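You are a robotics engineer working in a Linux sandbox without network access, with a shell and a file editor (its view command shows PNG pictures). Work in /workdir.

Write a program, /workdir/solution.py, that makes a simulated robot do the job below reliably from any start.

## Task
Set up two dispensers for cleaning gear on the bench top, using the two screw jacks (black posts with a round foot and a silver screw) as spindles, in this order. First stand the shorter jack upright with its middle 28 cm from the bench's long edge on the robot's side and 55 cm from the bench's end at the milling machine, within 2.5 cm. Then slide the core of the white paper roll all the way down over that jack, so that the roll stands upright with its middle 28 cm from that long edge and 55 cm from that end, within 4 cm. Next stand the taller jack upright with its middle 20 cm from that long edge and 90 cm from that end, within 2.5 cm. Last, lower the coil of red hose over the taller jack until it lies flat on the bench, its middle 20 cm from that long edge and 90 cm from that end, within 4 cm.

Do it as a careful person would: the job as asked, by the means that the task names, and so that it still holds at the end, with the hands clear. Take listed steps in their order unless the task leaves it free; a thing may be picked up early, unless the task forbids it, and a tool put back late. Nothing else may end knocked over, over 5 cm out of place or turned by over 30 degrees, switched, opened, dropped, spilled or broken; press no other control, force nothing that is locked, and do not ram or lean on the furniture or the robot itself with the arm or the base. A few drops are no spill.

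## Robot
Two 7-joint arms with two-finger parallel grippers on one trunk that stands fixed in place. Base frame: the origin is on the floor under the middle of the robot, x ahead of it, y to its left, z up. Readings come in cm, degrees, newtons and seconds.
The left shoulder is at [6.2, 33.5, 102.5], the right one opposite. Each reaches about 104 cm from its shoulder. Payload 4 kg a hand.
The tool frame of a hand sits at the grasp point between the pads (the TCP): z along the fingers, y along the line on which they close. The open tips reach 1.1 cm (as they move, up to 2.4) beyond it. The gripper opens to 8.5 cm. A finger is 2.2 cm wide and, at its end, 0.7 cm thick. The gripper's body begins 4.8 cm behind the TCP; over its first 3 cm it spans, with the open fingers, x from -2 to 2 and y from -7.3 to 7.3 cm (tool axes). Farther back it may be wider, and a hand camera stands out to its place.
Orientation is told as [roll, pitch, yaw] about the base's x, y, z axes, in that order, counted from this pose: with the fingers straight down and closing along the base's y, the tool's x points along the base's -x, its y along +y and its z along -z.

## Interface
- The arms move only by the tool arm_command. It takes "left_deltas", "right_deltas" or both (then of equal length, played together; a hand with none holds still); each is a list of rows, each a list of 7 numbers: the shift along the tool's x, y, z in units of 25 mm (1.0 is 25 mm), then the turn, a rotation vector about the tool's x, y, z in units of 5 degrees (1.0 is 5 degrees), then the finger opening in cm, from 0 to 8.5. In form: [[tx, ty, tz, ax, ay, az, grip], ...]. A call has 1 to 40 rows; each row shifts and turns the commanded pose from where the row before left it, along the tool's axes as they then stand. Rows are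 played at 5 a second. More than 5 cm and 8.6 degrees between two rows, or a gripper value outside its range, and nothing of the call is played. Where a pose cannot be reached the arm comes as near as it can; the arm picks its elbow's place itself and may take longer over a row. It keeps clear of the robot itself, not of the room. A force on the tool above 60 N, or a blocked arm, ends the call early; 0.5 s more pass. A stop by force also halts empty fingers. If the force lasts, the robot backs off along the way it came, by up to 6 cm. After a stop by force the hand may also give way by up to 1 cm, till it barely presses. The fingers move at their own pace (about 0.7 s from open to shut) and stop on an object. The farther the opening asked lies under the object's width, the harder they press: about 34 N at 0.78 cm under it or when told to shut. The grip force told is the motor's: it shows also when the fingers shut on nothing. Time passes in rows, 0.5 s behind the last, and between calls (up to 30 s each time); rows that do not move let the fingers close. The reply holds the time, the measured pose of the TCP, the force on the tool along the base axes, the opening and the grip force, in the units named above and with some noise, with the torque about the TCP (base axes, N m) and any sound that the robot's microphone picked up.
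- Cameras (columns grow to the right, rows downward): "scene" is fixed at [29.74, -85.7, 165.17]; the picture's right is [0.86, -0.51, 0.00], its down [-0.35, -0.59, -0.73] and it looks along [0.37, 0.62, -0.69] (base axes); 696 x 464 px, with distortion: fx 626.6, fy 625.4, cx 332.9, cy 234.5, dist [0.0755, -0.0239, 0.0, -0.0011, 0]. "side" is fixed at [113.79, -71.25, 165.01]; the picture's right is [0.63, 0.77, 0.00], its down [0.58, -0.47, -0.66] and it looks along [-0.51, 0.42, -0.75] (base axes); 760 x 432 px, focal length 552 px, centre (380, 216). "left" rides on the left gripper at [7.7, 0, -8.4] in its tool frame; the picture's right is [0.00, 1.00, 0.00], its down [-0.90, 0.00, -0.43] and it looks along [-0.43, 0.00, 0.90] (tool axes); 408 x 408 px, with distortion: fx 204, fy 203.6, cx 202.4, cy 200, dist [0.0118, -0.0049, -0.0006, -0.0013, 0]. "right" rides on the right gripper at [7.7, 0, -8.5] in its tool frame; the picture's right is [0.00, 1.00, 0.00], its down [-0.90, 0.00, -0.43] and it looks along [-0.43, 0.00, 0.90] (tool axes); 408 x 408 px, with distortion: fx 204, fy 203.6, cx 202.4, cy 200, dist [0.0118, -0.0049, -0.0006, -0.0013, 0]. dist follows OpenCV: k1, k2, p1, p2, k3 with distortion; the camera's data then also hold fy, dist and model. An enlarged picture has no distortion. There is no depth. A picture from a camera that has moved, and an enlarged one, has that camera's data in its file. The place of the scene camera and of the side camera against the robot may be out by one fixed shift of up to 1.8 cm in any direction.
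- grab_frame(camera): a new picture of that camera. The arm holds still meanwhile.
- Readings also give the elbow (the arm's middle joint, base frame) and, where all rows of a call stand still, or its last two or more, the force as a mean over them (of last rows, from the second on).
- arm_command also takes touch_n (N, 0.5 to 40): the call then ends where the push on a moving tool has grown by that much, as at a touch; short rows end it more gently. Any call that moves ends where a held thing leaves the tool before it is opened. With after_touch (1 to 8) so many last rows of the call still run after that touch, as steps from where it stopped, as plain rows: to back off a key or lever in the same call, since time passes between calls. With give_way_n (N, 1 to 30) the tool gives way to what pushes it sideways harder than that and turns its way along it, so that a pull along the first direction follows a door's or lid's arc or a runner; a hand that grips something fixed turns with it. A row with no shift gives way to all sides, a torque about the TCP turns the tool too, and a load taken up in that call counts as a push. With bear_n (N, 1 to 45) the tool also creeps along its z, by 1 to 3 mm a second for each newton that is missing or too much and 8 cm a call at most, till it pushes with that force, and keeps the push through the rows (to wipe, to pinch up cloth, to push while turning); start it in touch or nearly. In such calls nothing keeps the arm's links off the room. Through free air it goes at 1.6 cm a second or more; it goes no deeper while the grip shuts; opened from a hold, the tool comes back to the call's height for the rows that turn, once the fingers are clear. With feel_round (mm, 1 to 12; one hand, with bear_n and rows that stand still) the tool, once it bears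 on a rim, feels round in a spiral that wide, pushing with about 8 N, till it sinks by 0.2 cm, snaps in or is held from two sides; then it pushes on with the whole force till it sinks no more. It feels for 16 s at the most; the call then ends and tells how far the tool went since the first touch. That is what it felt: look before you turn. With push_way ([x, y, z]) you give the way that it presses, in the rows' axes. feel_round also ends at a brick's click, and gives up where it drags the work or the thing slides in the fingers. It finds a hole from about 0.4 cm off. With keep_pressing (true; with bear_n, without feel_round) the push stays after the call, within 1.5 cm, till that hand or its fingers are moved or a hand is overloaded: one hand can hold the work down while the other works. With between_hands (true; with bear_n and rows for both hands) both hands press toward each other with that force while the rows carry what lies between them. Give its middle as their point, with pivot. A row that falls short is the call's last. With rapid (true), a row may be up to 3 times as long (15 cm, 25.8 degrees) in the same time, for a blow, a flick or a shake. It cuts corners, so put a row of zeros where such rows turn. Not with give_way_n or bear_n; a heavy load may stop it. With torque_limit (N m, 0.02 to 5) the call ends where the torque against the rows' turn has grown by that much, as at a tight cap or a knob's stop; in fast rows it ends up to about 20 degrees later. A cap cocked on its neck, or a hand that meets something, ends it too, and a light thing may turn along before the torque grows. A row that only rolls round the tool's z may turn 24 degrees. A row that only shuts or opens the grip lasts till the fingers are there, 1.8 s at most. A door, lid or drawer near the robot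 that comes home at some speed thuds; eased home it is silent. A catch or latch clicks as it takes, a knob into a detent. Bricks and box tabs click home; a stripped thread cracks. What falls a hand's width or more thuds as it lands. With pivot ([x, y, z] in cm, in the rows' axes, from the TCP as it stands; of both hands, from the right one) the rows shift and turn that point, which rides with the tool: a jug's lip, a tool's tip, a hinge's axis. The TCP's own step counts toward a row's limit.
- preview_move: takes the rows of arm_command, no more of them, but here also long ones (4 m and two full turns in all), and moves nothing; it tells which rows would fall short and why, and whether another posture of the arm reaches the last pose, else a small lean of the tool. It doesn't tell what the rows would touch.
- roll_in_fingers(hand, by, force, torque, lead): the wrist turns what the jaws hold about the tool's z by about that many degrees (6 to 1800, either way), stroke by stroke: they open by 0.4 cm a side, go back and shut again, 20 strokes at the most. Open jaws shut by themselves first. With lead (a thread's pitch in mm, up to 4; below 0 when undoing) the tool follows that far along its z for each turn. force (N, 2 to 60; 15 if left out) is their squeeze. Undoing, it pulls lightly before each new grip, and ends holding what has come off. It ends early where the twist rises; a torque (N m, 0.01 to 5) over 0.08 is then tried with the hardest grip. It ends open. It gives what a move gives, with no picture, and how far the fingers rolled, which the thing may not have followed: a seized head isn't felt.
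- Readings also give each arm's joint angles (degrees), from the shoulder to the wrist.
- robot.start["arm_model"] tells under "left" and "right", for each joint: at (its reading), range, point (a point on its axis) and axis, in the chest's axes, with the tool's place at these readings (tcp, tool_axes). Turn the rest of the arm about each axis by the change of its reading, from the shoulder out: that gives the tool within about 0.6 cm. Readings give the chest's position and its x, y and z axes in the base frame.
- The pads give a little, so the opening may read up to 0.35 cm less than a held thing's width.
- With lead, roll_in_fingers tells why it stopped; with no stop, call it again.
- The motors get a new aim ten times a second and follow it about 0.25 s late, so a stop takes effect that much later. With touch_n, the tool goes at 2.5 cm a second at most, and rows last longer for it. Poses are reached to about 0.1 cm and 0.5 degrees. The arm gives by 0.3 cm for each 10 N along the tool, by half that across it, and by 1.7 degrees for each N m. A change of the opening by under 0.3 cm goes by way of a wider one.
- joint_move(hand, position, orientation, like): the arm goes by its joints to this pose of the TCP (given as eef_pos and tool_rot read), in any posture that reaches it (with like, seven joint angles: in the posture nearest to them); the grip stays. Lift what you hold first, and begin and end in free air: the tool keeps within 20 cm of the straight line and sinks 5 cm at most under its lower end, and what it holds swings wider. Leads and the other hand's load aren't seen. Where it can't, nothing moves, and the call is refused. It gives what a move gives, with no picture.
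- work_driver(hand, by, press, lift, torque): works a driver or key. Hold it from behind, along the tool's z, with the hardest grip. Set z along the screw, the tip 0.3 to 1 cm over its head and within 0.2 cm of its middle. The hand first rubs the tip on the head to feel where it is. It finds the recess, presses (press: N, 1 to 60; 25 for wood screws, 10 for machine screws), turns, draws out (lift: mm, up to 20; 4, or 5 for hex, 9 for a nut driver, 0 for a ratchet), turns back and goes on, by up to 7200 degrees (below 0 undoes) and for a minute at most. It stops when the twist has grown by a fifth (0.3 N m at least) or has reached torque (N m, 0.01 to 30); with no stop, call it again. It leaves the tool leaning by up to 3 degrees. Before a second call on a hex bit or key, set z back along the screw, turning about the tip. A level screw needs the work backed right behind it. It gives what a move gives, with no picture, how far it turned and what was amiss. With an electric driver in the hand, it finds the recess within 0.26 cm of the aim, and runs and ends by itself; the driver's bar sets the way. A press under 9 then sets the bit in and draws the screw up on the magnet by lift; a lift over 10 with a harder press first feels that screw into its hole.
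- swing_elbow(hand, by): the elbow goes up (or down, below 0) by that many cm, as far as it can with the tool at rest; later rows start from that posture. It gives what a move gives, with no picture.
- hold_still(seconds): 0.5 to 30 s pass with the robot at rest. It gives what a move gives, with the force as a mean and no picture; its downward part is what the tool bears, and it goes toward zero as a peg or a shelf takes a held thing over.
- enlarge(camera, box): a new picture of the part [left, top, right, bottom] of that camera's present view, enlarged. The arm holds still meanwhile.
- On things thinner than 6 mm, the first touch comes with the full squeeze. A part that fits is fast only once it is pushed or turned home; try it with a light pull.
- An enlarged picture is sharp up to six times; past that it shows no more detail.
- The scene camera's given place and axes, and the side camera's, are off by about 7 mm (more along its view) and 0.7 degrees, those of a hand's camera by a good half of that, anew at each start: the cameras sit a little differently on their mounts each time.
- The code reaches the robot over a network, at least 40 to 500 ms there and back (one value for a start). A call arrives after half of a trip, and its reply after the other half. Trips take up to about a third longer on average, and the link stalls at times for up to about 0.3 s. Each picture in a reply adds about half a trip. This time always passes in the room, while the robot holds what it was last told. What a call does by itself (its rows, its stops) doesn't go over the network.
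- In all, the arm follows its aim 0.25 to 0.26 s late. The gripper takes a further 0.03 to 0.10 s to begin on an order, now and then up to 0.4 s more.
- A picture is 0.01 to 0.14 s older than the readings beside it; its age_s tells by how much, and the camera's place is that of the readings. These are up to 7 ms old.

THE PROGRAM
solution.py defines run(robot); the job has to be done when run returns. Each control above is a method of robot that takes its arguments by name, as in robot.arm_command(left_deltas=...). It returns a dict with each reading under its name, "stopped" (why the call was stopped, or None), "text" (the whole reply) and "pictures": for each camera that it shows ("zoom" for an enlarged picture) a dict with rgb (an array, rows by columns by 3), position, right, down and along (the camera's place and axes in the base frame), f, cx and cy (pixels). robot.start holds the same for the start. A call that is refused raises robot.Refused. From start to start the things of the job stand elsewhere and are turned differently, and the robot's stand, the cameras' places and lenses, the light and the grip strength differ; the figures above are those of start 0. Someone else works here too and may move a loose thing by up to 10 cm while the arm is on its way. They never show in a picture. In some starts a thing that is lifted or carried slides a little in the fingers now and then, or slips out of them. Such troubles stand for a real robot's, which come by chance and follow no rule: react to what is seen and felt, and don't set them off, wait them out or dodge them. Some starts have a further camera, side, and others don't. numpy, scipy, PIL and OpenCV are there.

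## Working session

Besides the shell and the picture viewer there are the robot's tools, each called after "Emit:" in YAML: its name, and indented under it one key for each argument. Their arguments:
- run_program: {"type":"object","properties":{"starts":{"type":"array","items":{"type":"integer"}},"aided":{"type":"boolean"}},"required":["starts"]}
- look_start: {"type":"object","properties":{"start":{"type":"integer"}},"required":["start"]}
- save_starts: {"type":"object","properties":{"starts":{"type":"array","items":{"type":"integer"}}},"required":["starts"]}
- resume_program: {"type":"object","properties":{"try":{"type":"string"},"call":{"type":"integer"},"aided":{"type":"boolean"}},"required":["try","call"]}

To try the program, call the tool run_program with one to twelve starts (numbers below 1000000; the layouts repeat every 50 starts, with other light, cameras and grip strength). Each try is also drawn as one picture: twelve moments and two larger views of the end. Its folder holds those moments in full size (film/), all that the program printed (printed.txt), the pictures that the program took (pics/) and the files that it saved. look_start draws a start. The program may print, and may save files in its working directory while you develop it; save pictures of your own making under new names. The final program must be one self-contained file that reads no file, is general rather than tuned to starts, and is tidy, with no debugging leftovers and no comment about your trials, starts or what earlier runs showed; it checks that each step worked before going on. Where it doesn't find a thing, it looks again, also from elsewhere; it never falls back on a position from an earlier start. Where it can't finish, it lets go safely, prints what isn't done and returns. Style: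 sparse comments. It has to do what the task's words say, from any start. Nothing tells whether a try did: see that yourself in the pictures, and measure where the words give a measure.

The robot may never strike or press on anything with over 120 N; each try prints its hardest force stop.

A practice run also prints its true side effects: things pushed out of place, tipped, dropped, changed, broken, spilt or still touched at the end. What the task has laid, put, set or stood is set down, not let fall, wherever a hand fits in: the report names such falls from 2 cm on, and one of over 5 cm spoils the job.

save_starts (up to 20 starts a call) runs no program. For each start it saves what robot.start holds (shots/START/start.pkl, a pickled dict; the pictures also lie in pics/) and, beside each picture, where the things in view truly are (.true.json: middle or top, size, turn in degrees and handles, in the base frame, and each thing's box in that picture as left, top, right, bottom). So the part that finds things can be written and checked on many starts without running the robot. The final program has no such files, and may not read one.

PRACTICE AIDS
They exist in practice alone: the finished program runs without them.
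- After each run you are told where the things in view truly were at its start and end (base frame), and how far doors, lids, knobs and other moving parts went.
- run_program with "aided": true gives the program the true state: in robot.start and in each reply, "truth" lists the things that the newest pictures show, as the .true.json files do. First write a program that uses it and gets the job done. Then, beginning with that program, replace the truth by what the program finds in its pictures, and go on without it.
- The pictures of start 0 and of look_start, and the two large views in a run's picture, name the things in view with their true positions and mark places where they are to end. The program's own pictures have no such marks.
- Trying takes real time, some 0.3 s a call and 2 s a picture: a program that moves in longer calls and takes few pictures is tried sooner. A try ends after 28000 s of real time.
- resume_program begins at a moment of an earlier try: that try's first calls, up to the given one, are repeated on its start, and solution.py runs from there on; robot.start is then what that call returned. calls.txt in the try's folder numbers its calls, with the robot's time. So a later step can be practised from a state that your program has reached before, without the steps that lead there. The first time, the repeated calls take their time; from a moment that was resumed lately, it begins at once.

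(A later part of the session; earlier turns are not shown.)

Emit:
run_program:
  starts: [200,201,205,207,213,224,233,237,242,253,268,296]

```text
start 200: the program ran to its end; ended at 347 s after 161 calls; force stops 0; side effects: none; picture: runs/032_start200/film.png
truly, at the start (base frame, cm): screw jack middle [84.2, -44.5, 75.6], turned 160.0 degrees; steel bench top top [81.5, -5.0, 72.0], turned 180.0 degrees; paper towel roll middle [71.7, -16.9, 83.5], turned -88.0 degrees; screw jack middle [58.2, -24.1, 78.0], turned -11.0 degrees; coiled hose middle [71.0, 24.8, 75.4], turned 17.0 degrees; jack five head middle [58.2, -24.1, 93.0], turned to -0.0 degrees (shut 0.0, open 3600.0); jack five thread middle [58.2, -24.1, 86.3], slid to -0.0 (shut 0.0, open 2.0); jack three head middle [84.2, -44.5, 84.0], turned to -0.0 degrees (shut 0.0, open 3600.0); program eighteen key middle [75.3, -72.7, 102.2], slid to -0.0 (shut 0.0, open 0.2); jack three thread middle [84.2, -44.5, 79.3], slid to -0.0 (shut 0.0, open 2.0); program seventeen key middle [77.3, -72.7, 102.2], slid to -0.0 (shut 0.0, open 0.2); program sixteen key middle [79.4, -72.7, 102.2], slid to -0.0 (shut 0.0, open 0.2); degreaser bottle trigger middle [58.1, 48.9, 90.0], turned to -0.0 degrees (shut 0.0, open 20.0); program nine key middle [83.2, -72.7, 102.2], slid to -0.0 (shut 0.0, open 0.2); program six key middle [83.2, -72.7, 104.5], slid to -0.0 (shut 0.0, open 0.2); program eight key middle [85.2, -72.7, 102.2], slid to -0.0 (shut 0.0, open 0.2)
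truly, at the end (base frame, cm): screw jack middle [83.2, -32.7, 75.6], turned 159.0 degrees; steel bench top top [81.5, -5.0, 72.0], turned 180.0 degrees; paper towel roll middle [83.0, -32.0, 85.4], turned -103.0 degrees; screw jack middle [75.4, 2.3, 78.0], turned 5.0 degrees; coiled hose middle [74.2, 3.1, 75.4], turned 24.0 degrees; degreaser bottle trigger middle [58.1, 48.9, 90.0], turned to -0.0 degrees (shut 0.0, open 20.0); jack five head middle [75.4, 2.3, 93.0], turned to -0.0 degrees (shut 0.0, open 3600.0); jack five thread middle [75.4, 2.3, 86.3], slid to -0.0 (shut 0.0, open 2.0); jack three head middle [83.2, -32.7, 84.0], turned to 1.4 degrees (shut 0.0, open 3600.0); degreaser bottle middle [61.0, 50.0, 83.2], turned 20.0 degrees
truly, parts that move: jack five head turns from 0 (shut) to 3600 (open) degrees: -0 at the start, -0 to 0.1 on the way, -0 at the end; jack five thread slides from 0 (shut) to 20 (open) mm: -0 at the start, -0 to -0 on the way, -0 at the end; jack three head turns from 0 (shut) to 3600 (open) degrees: -0 at the start, -0 to 1.4 on the way, 1.4 at the end; program eighteen key slides from 0 (shut) to 2 (open) mm: -0 at the start, -0 to -0 on the way, -0 at the end; jack three thread slides from 0 (shut) to 20 (open) mm: -0 at the start, -0 to -0 on the way, 0 at the end; program seventeen key slides from 0 (shut) to 2 (open) mm: -0 at the start, -0 to -0 on the way, -0 at the end; program sixteen key slides from 0 (shut) to 2 (open) mm: -0 at the start, -0 to -0 on the way, -0 at the end; degreaser bottle trigger turns from 0 (shut) to 20 (open) degrees: -0 at the start, -0 to -0 on the way, -0 at the end

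start 201: the program ran to its end; ended at 345 s after 177 calls; force stops 0; side effects: none; picture: runs/032_start201/film.png
truly, at the start (base frame, cm): screw jack middle [73.8, -32.9, 75.6], turned -85.0 degrees; steel bench top top [76.5, 5.0, 72.0], turned -180.0 degrees; paper towel roll middle [88.0, -11.0, 83.5], turned 60.0 degrees; screw jack middle [57.4, -10.2, 78.0], turned 165.0 degrees; coiled hose middle [67.5, 32.2, 75.4], turned 87.0 degrees; jack five head middle [57.4, -10.2, 93.0], turned to -0.0 degrees (shut 0.0, open 3600.0); jack five thread middle [57.4, -10.2, 86.3], slid to -0.0 (shut 0.0, open 2.0); jack three head middle [73.8, -32.9, 84.0], turned to -0.0 degrees (shut 0.0, open 3600.0); jack three thread middle [73.8, -32.9, 79.3], slid to -0.0 (shut 0.0, open 2.0); degreaser bottle trigger middle [53.1, 59.0, 90.0], turned to -0.0 degrees (shut 0.0, open 20.0); program eighteen key middle [70.3, -62.7, 102.2], slid to -0.0 (shut 0.0, open 0.2); program seventeen key middle [72.3, -62.7, 102.2], slid to -0.0 (shut 0.0, open 0.2); program sixteen key middle [74.4, -62.7, 102.2], slid to -0.0 (shut 0.0, open 0.2); degreaser bottle middle [56.0, 60.0, 83.2], turned 20.0 degrees
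truly, at the end (base frame, cm): screw jack middle [78.1, -22.9, 75.6], turned -75.0 degrees; steel bench top top [76.5, 5.0, 72.0], turned -180.0 degrees; paper towel roll middle [78.1, -22.6, 85.5], turned 61.0 degrees; screw jack middle [70.2, 12.0, 78.0], turned -177.0 degrees; coiled hose middle [71.4, 12.5, 75.4], turned 96.0 degrees; jack five head middle [70.2, 12.0, 93.0], turned to -0.0 degrees (shut 0.0, open 3600.0); jack five thread middle [70.2, 12.0, 86.3], slid to -0.0 (shut 0.0, open 2.0); program eighteen key middle [70.3, -62.7, 102.2], slid to -0.0 (shut 0.0, open 0.2); program seventeen key middle [72.3, -62.7, 102.2], slid to -0.0 (shut 0.0, open 0.2); jack three head middle [78.1, -22.9, 84.0], turned to 3.3 degrees (shut 0.0, open 3600.0); program sixteen key middle [74.4, -62.7, 102.2], slid to -0.0 (shut 0.0, open 0.2); degreaser bottle trigger middle [53.1, 59.0, 90.0], turned to -0.0 degrees (shut 0.0, open 20.0); jack three thread middle [78.1, -22.9, 79.3], slid to 0.0 (shut 0.0, open 2.0)
truly, parts that move: jack five head turns from 0 (shut) to 3600 (open) degrees: -0 at the start, -0 to 0.1 on the way, -0 at the end; jack five thread slides from 0 (shut) to 20 (open) mm: -0 at the start, -0 to -0 on the way, -0 at the end; jack three head turns from 0 (shut) to 3600 (open) degrees: -0 at the start, -0 to 3.3 on the way, 3.3 at the end; jack three thread slides from 0 (shut) to 20 (open) mm: -0 at the start, -0 to -0 on the way, 0 at the end; degreaser bottle trigger turns from 0 (shut) to 20 (open) degrees: -0 at the start, -0 to -0 on the way, -0 at the end; program eighteen key slides from 0 (shut) to 2 (open) mm: -0 at the start, -0 to -0 on the way, -0 at the end; program seventeen key slides from 0 (shut) to 2 (open) mm: -0 at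 the start, -0 to -0 on the way, -0 at the end; program sixteen key slides from 0 (shut) to 2 (open) mm: -0 at the start, -0 to -0 on the way, -0 at the end

start 205: the program ran to its end; ended at 413 s after 226 calls; force stops 0; side effects: none; picture: runs/032_start205/film.png
truly, at the start (base frame, cm): screw jack middle [61.2, -18.4, 75.6], turned 172.0 degrees; steel bench top top [76.5, 0.0, 72.0], turned 180.0 degrees; paper towel roll middle [81.5, -15.0, 83.5], turned 84.0 degrees; screw jack middle [59.6, -8.7, 78.0], turned 162.0 degrees; coiled hose middle [68.5, 30.9, 75.4], turned 5.0 degrees; jack five head middle [59.6, -8.7, 93.0], turned to -0.0 degrees (shut 0.0, open 3600.0); jack five thread middle [59.6, -8.7, 86.3], slid to -0.0 (shut 0.0, open 2.0); jack three head middle [61.2, -18.4, 84.0], turned to -0.0 degrees (shut 0.0, open 3600.0); jack three thread middle [61.2, -18.4, 79.3], slid to -0.0 (shut 0.0, open 2.0); feed dial middle [58.5, -67.9, 113.2], turned to 30.0 degrees (shut -90.0, open 90.0); degreaser bottle trigger middle [53.1, 53.9, 90.0], turned to -0.0 degrees (shut 0.0, open 20.0)
truly, at the end (base frame, cm): screw jack middle [78.1, -27.9, 75.6], turned 145.0 degrees; steel bench top top [76.5, 0.0, 72.0], turned 180.0 degrees; paper towel roll middle [78.1, -27.2, 85.4], turned 73.0 degrees; screw jack middle [70.2, 7.1, 78.0], turned 172.0 degrees; coiled hose middle [70.4, 7.0, 75.4], turned 3.0 degrees; jack five head middle [70.2, 7.1, 93.0], turned to 0.5 degrees (shut 0.0, open 3600.0); jack five thread middle [70.2, 7.1, 86.3], slid to 0.0 (shut 0.0, open 2.0); feed dial middle [58.5, -67.9, 113.2], turned to 30.0 degrees (shut -90.0, open 90.0); jack three head middle [78.1, -27.9,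 84.0], turned to -0.0 degrees (shut 0.0, open 3600.0); degreaser bottle trigger middle [53.1, 53.9, 90.0], turned to -0.0 degrees (shut 0.0, open 20.0); jack three thread middle [78.1, -27.9, 79.3], slid to -0.0 (shut 0.0, open 2.0); t five key middle [74.6, -68.1, 111.1], slid to -0.0 (shut 0.0, open 0.2)
truly, parts that move: jack five head turns from 0 (shut) to 3600 (open) degrees: -0 at the start, -0 to 0.6 on the way, 0.5 at the end; jack five thread slides from 0 (shut) to 20 (open) mm: -0 at the start, -0 to -0 on the way, 0 at the end; jack three head turns from 0 (shut) to 3600 (open) degrees: -0 at the start, -0 to 0.1 on the way, -0 at the end; jack three thread slides from 0 (shut) to 20 (open) mm: -0 at the start, -0 to -0 on the way, -0 at the end; feed dial turns from -90 (shut) to 90 (open) degrees: 30 at the start, 30 to 30 on the way, 30 at the end; degreaser bottle trigger turns from 0 (shut) to 20 (open) degrees: -0 at the start, -0 to -0 on the way, -0 at the end; t five key slides from 0 (shut) to 2 (open) mm: -0 at the start, -0 to -0 on the way, -0 at the end; program three key slides from 0 (shut) to 2 (open) mm: -0 at the start, -0 to -0 on the way, -0 at the end
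Trying again: the load touched something
Trying again: the load touched something
Trying again: the load touched something

start 207: the program ran to its end; ended at 397 s after 177 calls; force stops 0; side effects: none; picture: runs/032_start207/film.png
truly, at the start (base frame, cm): screw jack middle [65.5, -13.7, 75.6], turned 138.0 degrees; steel bench top top [81.5, 0.0, 72.0], turned -180.0 degrees; paper towel roll middle [97.0, -24.7, 83.5], turned 177.0 degrees; screw jack middle [60.6, 4.3, 78.0], turned -61.0 degrees; coiled hose middle [67.6, 29.5, 75.4], turned 177.0 degrees; jack five head middle [60.6, 4.3, 93.0], turned to -0.0 degrees (shut 0.0, open 3600.0); jack three head middle [65.5, -13.7, 84.0], turned to -0.0 degrees (shut 0.0, open 3600.0); jack five thread middle [60.6, 4.3, 86.3], slid to -0.0 (shut 0.0, open 2.0); jack three thread middle [65.5, -13.7, 79.3], slid to -0.0 (shut 0.0, open 2.0); degreaser bottle trigger middle [58.1, 54.0, 90.0], turned to -0.0 degrees (shut 0.0, open 20.0); degreaser bottle middle [61.0, 55.0, 83.2], turned 20.0 degrees
truly, at the end (base frame, cm): screw jack middle [83.1, -28.1, 75.6], turned 123.0 degrees; steel bench top top [81.5, 0.0, 72.0], turned -180.0 degrees; paper towel roll middle [83.3, -27.7, 85.5], turned 177.0 degrees; screw jack middle [75.6, 6.8, 78.0], turned -61.0 degrees; coiled hose middle [75.0, 6.1, 75.4], turned 174.0 degrees; jack five head middle [75.6, 6.8, 93.0], turned to 0.4 degrees (shut 0.0, open 3600.0); jack five thread middle [75.6, 6.8, 86.3], slid to 0.0 (shut 0.0, open 2.0); degreaser bottle trigger middle [58.1, 54.0, 90.0], turned to -0.0 degrees (shut 0.0, open 20.0); jack three head middle [83.1, -28.1, 84.0], turned to -0.0 degrees (shut 0.0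, open 3600.0); program fifteen key middle [75.3, -67.7, 104.5], slid to -0.0 (shut 0.0, open 0.2); program eighteen key middle [75.3, -67.7, 102.2], slid to -0.0 (shut 0.0, open 0.2); program fourteen key middle [77.3, -67.7, 104.5], slid to -0.0 (shut 0.0, open 0.2)
truly, parts that move: jack five head turns from 0 (shut) to 3600 (open) degrees: -0 at the start, -0 to 0.4 on the way, 0.4 at the end; jack three head turns from 0 (shut) to 3600 (open) degrees: -0 at the start, -0 to -0 on the way, -0 at the end; jack five thread slides from 0 (shut) to 20 (open) mm: -0 at the start, -0 to -0 on the way, 0 at the end; jack three thread slides from 0 (shut) to 20 (open) mm: -0 at the start, -0 to -0 on the way, -0 at the end; degreaser bottle trigger turns from 0 (shut) to 20 (open) degrees: -0 at the start, -0 to -0 on the way, -0 at the end; program fifteen key slides from 0 (shut) to 2 (open) mm: -0 at the start, -0 to -0 on the way, -0 at the end; program eighteen key slides from 0 (shut) to 2 (open) mm: -0 at the start, -0 to -0 on the way, -0 at the end; program fourteen key slides from 0 (shut) to 2 (open) mm: -0 at the start, -0 to -0 on the way, -0 at the end

start 213: the program ran to its end; ended at 389 s after 223 calls; force stops 0; side effects: none; picture: runs/032_start213/film.png
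truly, at the start (base frame, cm): screw jack middle [62.7, -30.8, 75.6], turned 115.0 degrees; steel bench top top [76.5, 5.0, 72.0], turned 180.0 degrees; paper towel roll middle [68.7, -0.1, 83.5], turned -116.0 degrees; screw jack middle [53.5, -4.0, 78.0], turned -174.0 degrees; coiled hose middle [65.1, 29.7, 75.4], turned 91.0 degrees; jack three head middle [62.7, -30.8, 84.0], turned to -0.0 degrees (shut 0.0, open 3600.0); jack five head middle [53.5, -4.0, 93.0], turned to -0.0 degrees (shut 0.0, open 3600.0); jack five thread middle [53.5, -4.0, 86.3], slid to -0.0 (shut 0.0, open 2.0); jack three thread middle [62.7, -30.8, 79.3], slid to -0.0 (shut 0.0, open 2.0); program fifteen key middle [70.3, -62.7, 104.5], slid to -0.0 (shut 0.0, open 0.2); program eighteen key middle [70.3, -62.7, 102.2], slid to -0.0 (shut 0.0, open 0.2); program twelve key middle [70.3, -62.8, 106.8], slid to -0.0 (shut 0.0, open 0.2); program fourteen key middle [72.3, -62.7, 104.5], slid to -0.0 (shut 0.0, open 0.2); program seventeen key middle [72.3, -62.7, 102.2], slid to -0.0 (shut 0.0, open 0.2); program eleven key middle [72.3, -62.8, 106.8], slid to -0.0 (shut 0.0, open 0.2)
truly, at the end (base frame, cm): screw jack middle [78.2, -22.9, 75.6], turned 107.0 degrees; steel bench top top [76.5, 5.0, 72.0], turned 180.0 degrees; paper towel roll middle [77.8, -22.2, 85.4], turned -138.0 degrees; screw jack middle [70.2, 12.1, 78.0], turned -154.0 degrees; coiled hose middle [70.3, 11.9, 75.4], turned 97.0 degrees; jack five head middle [70.2, 12.1, 93.0], turned to 0.2 degrees (shut 0.0, open 3600.0); jack five thread middle [70.2, 12.1, 86.3], slid to 0.0 (shut 0.0, open 2.0); program twelve key middle [70.3, -62.8, 106.8], slid to -0.0 (shut 0.0, open 0.2); program fifteen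 key middle [70.3, -62.7, 104.5], slid to -0.0 (shut 0.0, open 0.2); program eleven key middle [72.3, -62.8, 106.8], slid to -0.0 (shut 0.0, open 0.2); program eighteen key middle [70.3, -62.7, 102.2], slid to -0.0 (shut 0.0, open 0.2); program fourteen key middle [72.3, -62.7, 104.5], slid to -0.0 (shut 0.0, open 0.2); program ten key middle [74.4, -62.8, 106.8], slid to -0.0 (shut 0.0, open 0.2); program seventeen key middle [72.3, -62.7, 102.2], slid to -0.0 (shut 0.0, open 0.2); program thirteen key middle [74.4, -62.7, 104.5], slid to -0.0 (shut 0.0, open 0.2); jack three head middle [78.2, -22.9, 84.0], turned to 0.7 degrees (shut 0.0, open 3600.0)
truly, parts that move: jack three head turns from 0 (shut) to 3600 (open) degrees: -0 at the start, -0 to 0.7 on the way, 0.7 at the end; jack five head turns from 0 (shut) to 3600 (open) degrees: -0 at the start, -0 to 0.2 on the way, 0.2 at the end; jack five thread slides from 0 (shut) to 20 (open) mm: -0 at the start, -0 to -0 on the way, 0 at the end; jack three thread slides from 0 (shut) to 20 (open) mm: -0 at the start, -0 to -0 on the way, 0 at the end; program fifteen key slides from 0 (shut) to 2 (open) mm: -0 at the start, -0 to -0 on the way, -0 at the end; program eighteen key slides from 0 (shut) to 2 (open) mm: -0 at the start, -0 to -0 on the way, -0 at the end; program twelve key slides from 0 (shut) to 2 (open) mm: -0 at the start, -0 to -0 on the way, -0 at the end; program fourteen key slides from 0 (shut) to 2 (open) mm: -0 at the start, -0 to -0 on the way, -0 at the end
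Trying again: the load touched something
Trying again: the short jack isn't where it was
Trying again: the load touched something

start 224: the program ran to its end; ended at 453 s after 230 calls; force stops 0; side effects: none; picture: runs/032_start224/film.png
truly, at the start (base frame, cm): screw jack middle [78.2, -41.1, 75.6], turned -25.0 degrees; steel bench top top [81.5, 0.0, 72.0], turned 180.0 degrees; paper towel roll middle [71.1, -2.8, 83.5], turned 56.0 degrees; screw jack middle [59.0, -21.7, 78.0], turned 58.0 degrees; coiled hose middle [73.0, 32.0, 75.4], turned 180.0 degrees; cycle stop button middle [52.3, -67.9, 112.6], slid to -0.0 (shut 0.0, open 0.4); cycle start button middle [52.3, -68.8, 117.4], slid to -0.0 (shut 0.0, open 0.4); emergency stop button middle [52.5, -67.7, 122.9], slid to 0.0 (shut 0.0, open 0.8); count zero key middle [58.3, -70.0, 120.8], slid to -0.0 (shut 0.0, open 0.2); end key middle [60.7, -69.4, 117.9], slid to -0.0 (shut 0.0, open 0.2); feed dial middle [63.5, -67.9, 113.2], turned to 30.0 degrees (shut -90.0, open 90.0); hold key middle [60.6, -70.0, 120.8], slid to -0.0 (shut 0.0, open 0.2); rel key middle [63.0, -69.4, 117.7], slid to -0.0 (shut 0.0, open 0.2); abs key middle [65.3, -69.4, 117.7], slid to -0.0 (shut 0.0, open 0.2); jack five head middle [59.0, -21.7, 93.0], turned to -0.0 degrees (shut 0.0, open 3600.0); tilt key middle [64.9, -70.0, 120.6], slid to -0.0 (shut 0.0, open 0.2)
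truly, at the end (base frame, cm): screw jack middle [83.1, -27.7, 75.6], turned -15.0 degrees; steel bench top top [81.5, 0.0, 72.0], turned 180.0 degrees; paper towel roll middle [83.0, -27.2, 85.5], turned 33.0 degrees; screw jack middle [75.4, 7.5, 78.0], turned 71.0 degrees; coiled hose middle [74.5, 8.0, 75.4], turned -166.0 degrees; jack five head middle [75.4, 7.5, 93.0], turned to -0.0 degrees (shut 0.0, open 3600.0); cycle stop button middle [52.3, -67.9, 112.6], slid to -0.0 (shut 0.0, open 0.4); jack five thread middle [75.4, 7.5, 86.3], slid to -0.0 (shut 0.0, open 2.0); emergency stop button middle [52.5, -67.7, 122.9], slid to 0.0 (shut 0.0, open 0.8); feed dial middle [63.5, -67.9, 113.2], turned to 30.0 degrees (shut -90.0, open 90.0); cycle start button middle [52.3, -68.8, 117.4], slid to -0.0 (shut 0.0, open 0.4); degreaser bottle trigger middle [58.1, 53.9, 90.0], turned to -0.0 degrees (shut 0.0, open 20.0); end key middle [60.7, -69.4, 117.9], slid to -0.0 (shut 0.0, open 0.2); rel key middle [63.0, -69.4, 117.7], slid to -0.0 (shut 0.0, open 0.2); count zero key middle [58.3, -70.0, 120.8], slid to -0.0 (shut 0.0, open 0.2); abs key middle [65.3, -69.4, 117.7], slid to -0.0 (shut 0.0, open 0.2)
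truly, parts that move: cycle stop button slides from 0 (shut) to 4 (open) mm: -0 at the start, -0 to -0 on the way, -0 at the end; cycle start button slides from 0 (shut) to 4 (open) mm: -0 at the start, -0 to -0 on the way, -0 at the end; emergency stop button slides from 0 (shut) to 8 (open) mm: 0 at the start, 0 to 0 on the way, 0 at the end; count zero key slides from 0 (shut) to 2 (open) mm: -0 at the start, -0 to -0 on the way, -0 at the end; end key slides from 0 (shut) to 2 (open) mm: -0 at the start, -0 to -0 on the way, -0 at the end; feed dial turns from -90 (shut) to 90 (open) degrees: 30 at the start, 30 to 30 on the way, 30 at the end; hold key slides from 0 (shut) to 2 (open) mm: -0 at the start, -0 to -0 on the way, -0 at the end; rel key slides from 0 (shut) to 2 (open) mm: -0 at the start, -0 to -0 on the way, -0 at the end
Trying again: the load touched something
Trying again: the load touched something
Trying again: the load touched something

start 233: the program ran to its end; ended at 380 s after 177 calls; force stops 0; side effects: none; picture: runs/032_start233/film.png
truly, at the start (base frame, cm): screw jack middle [70.8, -30.0, 75.6], turned -24.0 degrees; steel bench top top [81.5, -5.0, 72.0], turned 180.0 degrees; paper towel roll middle [93.1, -20.7, 83.5], turned -10.0 degrees; screw jack middle [60.8, 4.4, 78.0], turned -151.0 degrees; coiled hose middle [66.2, 26.4, 75.4], turned -98.0 degrees; jack five head middle [60.8, 4.4, 93.0], turned to -0.0 degrees (shut 0.0, open 3600.0); jack five thread middle [60.8, 4.4, 86.3], slid to -0.0 (shut 0.0, open 2.0); jack three head middle [70.8, -30.0, 84.0], turned to -0.0 degrees (shut 0.0, open 3600.0); jack three thread middle [70.8, -30.0, 79.3], slid to -0.0 (shut 0.0, open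 2.0); degreaser bottle trigger middle [58.1, 48.9, 90.0], turned to -0.0 degrees (shut 0.0, open 20.0)
truly, at the end (base frame, cm): screw jack middle [82.9, -32.8, 75.6], turned -23.0 degrees; steel bench top top [81.5, -5.0, 72.0], turned 180.0 degrees; paper towel roll middle [82.7, -32.1, 85.4], turned -15.0 degrees; screw jack middle [75.2, 2.1, 78.0], turned -146.0 degrees; coiled hose middle [74.3, 2.7, 75.4], turned -89.0 degrees; degreaser bottle trigger middle [58.1, 48.9, 90.0], turned to -0.0 degrees (shut 0.0, open 20.0); jack five head middle [75.2, 2.1, 93.0], turned to 0.2 degrees (shut 0.0, open 3600.0); jack three head middle [82.9, -32.8, 84.0], turned to 3.8 degrees (shut 0.0, open 3600.0); jack five thread middle [75.2, 2.1, 86.3], slid to 0.0 (shut 0.0, open 2.0); degreaser bottle middle [61.0, 50.0, 83.2], turned 20.0 degrees
truly, parts that move: jack five head turns from 0 (shut) to 3600 (open) degrees: -0 at the start, -0 to 0.2 on the way, 0.2 at the end; jack five thread slides from 0 (shut) to 20 (open) mm: -0 at the start, -0 to -0 on the way, 0 at the end; jack three head turns from 0 (shut) to 3600 (open) degrees: -0 at the start, -0 to 4 on the way, 3.8 at the end; jack three thread slides from 0 (shut) to 20 (open) mm: -0 at the start, -0 to -0 on the way, 0 at the end; degreaser bottle trigger turns from 0 (shut) to 20 (open) degrees: -0 at the start, -0 to -0 on the way, -0 at the end; vice two front jaw slides from 0 (shut) to 12 (open) mm: 6.1 at the start, 6.1 to 6.1 on the way, 6.1 at the end; program seven key slides from 0 (shut) to 2 (open) mm: -0 at the start, -0 to -0 on the way, -0 at the end; vice two screw turns from 0 (shut) to 1800 (open) degrees: 885 at the start, 885 to 885 on the way, 885 at the end

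start 237: the program ran to its end; ended at 401 s after 178 calls; force stops 0; side effects: none; picture: runs/032_start237/film.png
truly, at the start (base frame, cm): screw jack middle [65.8, -25.2, 75.6], turned 83.0 degrees; steel bench top top [76.5, 0.0, 72.0], turned 180.0 degrees; paper towel roll middle [98.0, -14.3, 83.5], turned -13.0 degrees; screw jack middle [63.3, -7.2, 78.0], turned -112.0 degrees; coiled hose middle [61.8, 35.4, 75.4], turned -92.0 degrees; jack five head middle [63.3, -7.2, 93.0], turned to -0.0 degrees (shut 0.0, open 3600.0); jack three head middle [65.8, -25.2, 84.0], turned to -0.0 degrees (shut 0.0, open 3600.0); jack five thread middle [63.3, -7.2, 86.3], slid to -0.0 (shut 0.0, open 2.0); jack three thread middle [65.8, -25.2, 79.3], slid to -0.0 (shut 0.0, open 2.0); degreaser bottle trigger middle [53.1, 53.9, 90.0], turned to -0.0 degrees (shut 0.0, open 20.0); degreaser bottle middle [56.0, 55.0, 83.2], turned 20.0 degrees
truly, at the end (base frame, cm): screw jack middle [78.0, -27.7, 75.6], turned 79.0 degrees; steel bench top top [76.5, 0.0, 72.0], turned 180.0 degrees; paper towel roll middle [78.0, -27.2, 85.5], turned -18.0 degrees; screw jack middle [70.1, 7.5, 78.0], turned -105.0 degrees; coiled hose middle [70.4, 8.1, 75.4], turned -92.0 degrees; jack five head middle [70.1, 7.5, 93.0], turned to 0.5 degrees (shut 0.0, open 3600.0); jack five thread middle [70.1, 7.5, 86.3], slid to 0.0 (shut 0.0, open 2.0); jack three head middle [78.0, -27.7, 84.0], turned to 0.6 degrees (shut 0.0, open 3600.0); degreaser bottle trigger middle [53.1, 53.9, 90.0], turned to -0.0 degrees (shut 0.0, open 20.0); jack three thread middle [78.0, -27.7, 79.3], slid to 0.0 (shut 0.0, open 2.0)
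truly, parts that move: jack five head turns from 0 (shut) to 3600 (open) degrees: -0 at the start, -0 to 0.5 on the way, 0.5 at the end; jack three head turns from 0 (shut) to 3600 (open) degrees: -0 at the start, -0 to 0.6 on the way, 0.6 at the end; jack five thread slides from 0 (shut) to 20 (open) mm: -0 at the start, -0 to -0 on the way, 0 at the end; jack three thread slides from 0 (shut) to 20 (open) mm: -0 at the start, -0 to -0 on the way, 0 at the end; degreaser bottle trigger turns from 0 (shut) to 20 (open) degrees: -0 at the start, -0 to -0 on the way, -0 at the end; vice two front jaw slides from 0 (shut) to 12 (open) mm: 6.1 at the start, 6.1 to 6.1 on the way, 6.1 at the end; program eighteen key slides from 0 (shut) to 2 (open) mm: -0 at the start, -0 to -0 on the way, -0 at the end; program fifteen key slides from 0 (shut) to 2 (open) mm: -0 at the start, -0 to -0 on the way, -0 at the end

start 242: the program ran to its end; ended at 440 s after 222 calls; force stops 0; side effects: none; picture: runs/032_start242/film.png
truly, at the start (base frame, cm): screw jack middle [66.4, -24.7, 75.6], turned -128.0 degrees; steel bench top top [76.5, 0.0, 72.0], turned -180.0 degrees; paper towel roll middle [70.1, -11.0, 83.5], turned -102.0 degrees; screw jack middle [56.6, 8.3, 78.0], turned -55.0 degrees; coiled hose middle [68.8, 28.1, 75.4], turned 175.0 degrees; jack five head middle [56.6, 8.3, 93.0], turned to -0.0 degrees (shut 0.0, open 3600.0); jack five thread middle [56.6, 8.3, 86.3], slid to -0.0 (shut 0.0, open 2.0); jack three head middle [66.4, -24.7, 84.0], turned to -0.0 degrees (shut 0.0, open 3600.0); jack three thread middle [66.4, -24.7, 79.3], slid to -0.0 (shut 0.0, open 2.0); degreaser bottle trigger middle [53.1, 54.0, 90.0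], turned to -0.0 degrees (shut 0.0, open 20.0)
truly, at the end (base frame, cm): screw jack middle [78.1, -28.0, 75.6], turned -169.0 degrees; steel bench top top [76.5, 0.0, 72.0], turned -180.0 degrees; paper towel roll middle [77.9, -27.6, 85.5], turned -118.0 degrees; screw jack middle [70.0, 7.2, 78.0], turned -68.0 degrees; coiled hose middle [70.1, 7.2, 75.4], turned -177.0 degrees; jack five head middle [70.0, 7.2, 93.0], turned to 5.1 degrees (shut 0.0, open 3600.0); jack five thread middle [70.0, 7.2, 86.3], slid to 0.0 (shut 0.0, open 2.0); jack three head middle [78.1, -28.0, 84.0], turned to 0.0 degrees (shut 0.0, open 3600.0); degreaser bottle trigger middle [53.1, 54.0, 90.0], turned to -0.0 degrees (shut 0.0, open 20.0); jack three thread middle [78.1, -28.0, 79.3], slid to 0.0 (shut 0.0, open 2.0)
truly, parts that move: jack five head turns from 0 (shut) to 3600 (open) degrees: -0 at the start, -0 to 5.1 on the way, 5.1 at the end; jack five thread slides from 0 (shut) to 20 (open) mm: -0 at the start, -0 to -0 on the way, 0 at the end; jack three head turns from 0 (shut) to 3600 (open) degrees: -0 at the start, -0 to 0.1 on the way, 0 at the end; jack three thread slides from 0 (shut) to 20 (open) mm: -0 at the start, -0 to -0 on the way, 0 at the end; degreaser bottle trigger turns from 0 (shut) to 20 (open) degrees: -0 at the start, -0 to -0 on the way, -0 at the end; vice two front jaw slides from 0 (shut) to 12 (open) mm: 6.1 at the start, 6.1 to 6.1 on the way, 6.1 at the end; program eighteen key slides from 0 (shut) to 2 (open) mm: -0 at the start, -0 to -0 on the way, -0 at the end; program fifteen key slides from 0 (shut) to 2 (open) mm: -0 at the start, -0 to -0 on the way, -0 at the end
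Trying again: the short jack isn't where it was
Trying again: the load touched something
Trying again: the load touched something

start 253: the program ran to its end; ended at 449 s after 252 calls; force stops 0; side effects: none; picture: runs/032_start253/film.png
truly, at the start (base frame, cm): screw jack middle [69.8, -34.9, 75.6], turned -166.0 degrees; steel bench top top [76.5, 5.0, 72.0], turned -180.0 degrees; paper towel roll middle [88.7, -19.5, 83.5], turned 0.0 degrees; screw jack middle [57.0, -9.9, 78.0], turned 8.0 degrees; coiled hose middle [62.7, 35.0, 75.4], turned -93.0 degrees; jack five head middle [57.0, -9.9, 93.0], turned to -0.0 degrees (shut 0.0, open 3600.0); jack five thread middle [57.0, -9.9, 86.3], slid to -0.0 (shut 0.0, open 2.0); jack three head middle [69.8, -34.9, 84.0], turned to -0.0 degrees (shut 0.0, open 3600.0); jack three thread middle [69.8, -34.9, 79.3], slid to -0.0 (shut 0.0, open 2.0); program eighteen key middle [70.3, -62.7, 102.2], slid to -0.0 (shut 0.0, open 0.2); program fifteen key middle [70.3, -62.7, 104.5], slid to -0.0 (shut 0.0, open 0.2); program seventeen key middle [72.3, -62.7, 102.2], slid to -0.0 (shut 0.0, open 0.2); program fourteen key middle [72.3, -62.7, 104.5], slid to -0.0 (shut 0.0, open 0.2); program sixteen key middle [74.4, -62.7, 102.2], slid to -0.0 (shut 0.0, open 0.2); program thirteen key middle [74.4, -62.7, 104.5], slid to -0.0 (shut 0.0, open 0.2); program nine key middle [78.2, -62.7, 102.2], slid to -0.0 (shut 0.0, open 0.2)
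truly, at the end (base frame, cm): screw jack middle [78.4, -23.1, 75.6], turned -149.0 degrees; steel bench top top [76.5, 5.0, 72.0], turned -180.0 degrees; paper towel roll middle [78.0, -22.4, 85.4], turned -8.0 degrees; screw jack middle [70.2, 11.9, 78.0], turned 30.0 degrees; coiled hose middle [70.3, 11.9, 75.4], turned -93.0 degrees; jack five head middle [70.2, 11.9, 93.0], turned to 0.3 degrees (shut 0.0, open 3600.0); jack five thread middle [70.2, 11.9, 86.3], slid to 0.0 (shut 0.0, open 2.0); program fifteen key middle [70.3, -62.7, 104.5], slid to -0.0 (shut 0.0, open 0.2); program eighteen key middle [70.3, -62.7, 102.2], slid to -0.0 (shut 0.0, open 0.2); program fourteen key middle [72.3, -62.7, 104.5], slid to -0.0 (shut 0.0, open 0.2); program seventeen key middle [72.3, -62.7, 102.2], slid to -0.0 (shut 0.0, open 0.2); jack three head middle [78.4, -23.1, 84.0], turned to 0.0 degrees (shut 0.0, open 3600.0); program thirteen key middle [74.4, -62.7, 104.5], slid to -0.0 (shut 0.0, open 0.2); program sixteen key middle [74.4, -62.7, 102.2], slid to -0.0 (shut 0.0, open 0.2); program six key middle [78.2, -62.7, 104.5], slid to -0.0 (shut 0.0, open 0.2); program nine key middle [78.2, -62.7, 102.2], slid to -0.0 (shut 0.0, open 0.2)
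truly, parts that move: jack five head turns from 0 (shut) to 3600 (open) degrees: -0 at the start, -0 to 0.3 on the way, 0.3 at the end; jack five thread slides from 0 (shut) to 20 (open) mm: -0 at the start, -0 to -0 on the way, 0 at the end; jack three head turns from 0 (shut) to 3600 (open) degrees: -0 at the start, -0 to 0.1 on the way, 0 at the end; jack three thread slides from 0 (shut) to 20 (open) mm: -0 at the start, -0 to -0 on the way, 0 at the end; program eighteen key slides from 0 (shut) to 2 (open) mm: -0 at the start, -0 to -0 on the way, -0 at the end; program fifteen key slides from 0 (shut) to 2 (open) mm: -0 at the start, -0 to -0 on the way, -0 at the end; program seventeen key slides from 0 (shut) to 2 (open) mm: -0 at the start, -0 to -0 on the way, -0 at the end; program fourteen key slides from 0 (shut) to 2 (open) mm: -0 at the start, -0 to -0 on the way, -0 at the end
Trying again: the short jack isn't where it was
Trying again: the load touched something

start 268: the program ran to its end; ended at 341 s after 185 calls; force stops 0; side effects: none; picture: runs/032_start268/film.png
truly, at the start (base frame, cm): screw jack middle [64.6, -26.9, 75.6], turned -90.0 degrees; steel bench top top [76.5, 0.0, 72.0], turned -180.0 degrees; paper towel roll middle [68.4, -9.5, 83.5], turned 40.0 degrees; screw jack middle [54.0, 5.6, 78.0], turned -179.0 degrees; coiled hose middle [64.7, 27.6, 75.4], turned 164.0 degrees; jack three head middle [64.6, -26.9, 84.0], turned to -0.0 degrees (shut 0.0, open 3600.0); jack five head middle [54.0, 5.6, 93.0], turned to -0.0 degrees (shut 0.0, open 3600.0); jack three thread middle [64.6, -26.9, 79.3], slid to -0.0 (shut 0.0, open 2.0); jack five thread middle [54.0, 5.6, 86.3], slid to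 -0.0 (shut 0.0, open 2.0); program eighteen key middle [70.3, -67.7, 102.2], slid to -0.0 (shut 0.0, open 0.2); program fifteen key middle [70.3, -67.7, 104.5], slid to -0.0 (shut 0.0, open 0.2); cycle stop button middle [47.3, -67.9, 112.6], slid to -0.0 (shut 0.0, open 0.4); program seventeen key middle [72.3, -67.7, 102.2], slid to -0.0 (shut 0.0, open 0.2); program twelve key middle [70.3, -67.7, 106.8], slid to -0.0 (shut 0.0, open 0.2); program fourteen key middle [72.3, -67.7, 104.5], slid to -0.0 (shut 0.0, open 0.2); mode dial middle [67.0, -67.8, 112.8], turned to 60.0 degrees (shut -60.0, open 60.0)
truly, at the end (base frame, cm): screw jack middle [78.2, -27.5, 75.6], turned -92.0 degrees; steel bench top top [76.5, 0.0, 72.0], turned -180.0 degrees; paper towel roll middle [77.9, -26.8, 85.4], turned 22.0 degrees; screw jack middle [70.2, 7.7, 78.0], turned 176.0 degrees; coiled hose middle [70.6, 7.4, 75.4], turned 152.0 degrees; jack five head middle [70.2, 7.7, 93.0], turned to 2.4 degrees (shut 0.0, open 3600.0); jack five thread middle [70.2, 7.7, 86.3], slid to 0.0 (shut 0.0, open 2.0); jack three head middle [78.2, -27.5, 84.0], turned to 0.1 degrees (shut 0.0, open 3600.0); cycle stop button middle [47.3, -67.9, 112.6], slid to -0.0 (shut 0.0, open 0.4); degreaser bottle trigger middle [53.1, 54.0, 90.0], turned to -0.0 degrees (shut 0.0, open 20.0); mode dial middle [67.0, -67.8, 112.8], turned to 60.0 degrees (shut -60.0, open 60.0); program twelve key middle [70.3, -67.7, 106.8], slid to -0.0 (shut 0.0, open 0.2); program fifteen key middle [70.3, -67.7, 104.5], slid to -0.0 (shut 0.0, open 0.2); t six key middle [72.5, -68.1, 111.1], slid to -0.0 (shut 0.0, open 0.2); program eleven key middle [72.3, -67.7, 106.8], slid to -0.0 (shut 0.0, open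 0.2); t four key middle [72.5, -68.5, 113.2], slid to -0.0 (shut 0.0, open 0.2)
truly, parts that move: jack three head turns from 0 (shut) to 3600 (open) degrees: -0 at the start, -0 to 0.1 on the way, 0.1 at the end; jack five head turns from 0 (shut) to 3600 (open) degrees: -0 at the start, -0 to 2.4 on the way, 2.4 at the end; jack three thread slides from 0 (shut) to 20 (open) mm: -0 at the start, -0 to -0 on the way, 0 at the end; jack five thread slides from 0 (shut) to 20 (open) mm: -0 at the start, -0 to -0 on the way, 0 at the end; program eighteen key slides from 0 (shut) to 2 (open) mm: -0 at the start, -0 to -0 on the way, -0 at the end; program fifteen key slides from 0 (shut) to 2 (open) mm: -0 at the start, -0 to -0 on the way, -0 at the end; cycle stop button slides from 0 (shut) to 4 (open) mm: -0 at the start, -0 to -0 on the way, -0 at the end; program seventeen key slides from 0 (shut) to 2 (open) mm: -0 at the start, -0 to -0 on the way, -0 at the end
Trying again: the load touched something

start 296: the program ran to its end; ended at 340 s after 173 calls; force stops 0; side effects: none; picture: runs/032_start296/film.png
truly, at the start (base frame, cm): screw jack middle [60.9, -13.4, 75.6], turned 156.0 degrees; steel bench top top [76.5, 5.0, 72.0], turned -180.0 degrees; paper towel roll middle [70.2, 6.0, 83.5], turned -7.0 degrees; screw jack middle [53.1, 7.3, 78.0], turned 174.0 degrees; coiled hose middle [68.9, 32.8, 75.4], turned 178.0 degrees; jack five head middle [53.1, 7.3, 93.0], turned to -0.0 degrees (shut 0.0, open 3600.0); jack five thread middle [53.1, 7.3, 86.3], slid to -0.0 (shut 0.0, open 2.0); jack three head middle [60.9, -13.4, 84.0], turned to -0.0 degrees (shut 0.0, open 3600.0); jack three thread middle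 [60.9, -13.4, 79.3], slid to -0.0 (shut 0.0, open 2.0); degreaser bottle trigger middle [53.1, 59.0, 90.0], turned to -0.0 degrees (shut 0.0, open 20.0)
truly, at the end (base frame, cm): screw jack middle [78.2, -22.7, 75.6], turned 145.0 degrees; steel bench top top [76.5, 5.0, 72.0], turned -180.0 degrees; paper towel roll middle [77.9, -22.0, 85.4], turned -21.0 degrees; screw jack middle [70.1, 12.3, 78.0], turned -178.0 degrees; coiled hose middle [70.9, 12.4, 75.4], turned -174.0 degrees; jack five head middle [70.1, 12.3, 93.0], turned to 0.3 degrees (shut 0.0, open 3600.0); jack five thread middle [70.1, 12.3, 86.3], slid to 0.0 (shut 0.0, open 2.0); program eighteen key middle [70.3, -62.7, 102.2], slid to -0.0 (shut 0.0, open 0.2); program seventeen key middle [72.3, -62.7, 102.2], slid to -0.0 (shut 0.0, open 0.2); jack three head middle [78.2, -22.7, 84.0], turned to 0.0 degrees (shut 0.0, open 3600.0); program sixteen key middle [74.4, -62.7, 102.2], slid to -0.0 (shut 0.0, open 0.2); program nine key middle [78.2, -62.7, 102.2], slid to -0.0 (shut 0.0, open 0.2); degreaser bottle trigger middle [53.1, 59.0, 90.0], turned to -0.0 degrees (shut 0.0, open 20.0); jack three thread middle [78.2, -22.7, 79.3], slid to -0.0 (shut 0.0, open 2.0); program eight key middle [80.2, -62.7, 102.2], slid to -0.0 (shut 0.0, open 0.2); program seven key middle [82.3, -62.7, 102.2], slid to -0.0 (shut 0.0, open 0.2)
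truly, parts that move: jack five head turns from 0 (shut) to 3600 (open) degrees: -0 at the start, -0 to 0.3 on the way, 0.3 at the end; jack five thread slides from 0 (shut) to 20 (open) mm: -0 at the start, -0 to -0 on the way, 0 at the end; jack three head turns from 0 (shut) to 3600 (open) degrees: -0 at the start, -0 to -0 on the way, 0 at the end; jack three thread slides from 0 (shut) to 20 (open) mm: -0 at the start, -0 to -0 on the way, -0 at the end; degreaser bottle trigger turns from 0 (shut) to 20 (open) degrees: -0 at the start, -0 to -0 on the way, -0 at the end; program eighteen key slides from 0 (shut) to 2 (open) mm: -0 at the start, -0 to -0 on the way, -0 at the end; program seventeen key slides from 0 (shut) to 2 (open) mm: -0 at the start, -0 to -0 on the way, -0 at the end; program sixteen key slides from 0 (shut) to 2 (open) mm: -0 at the start, -0 to -0 on the way, -0 at the end
Trying again: the short jack isn't where it was
```

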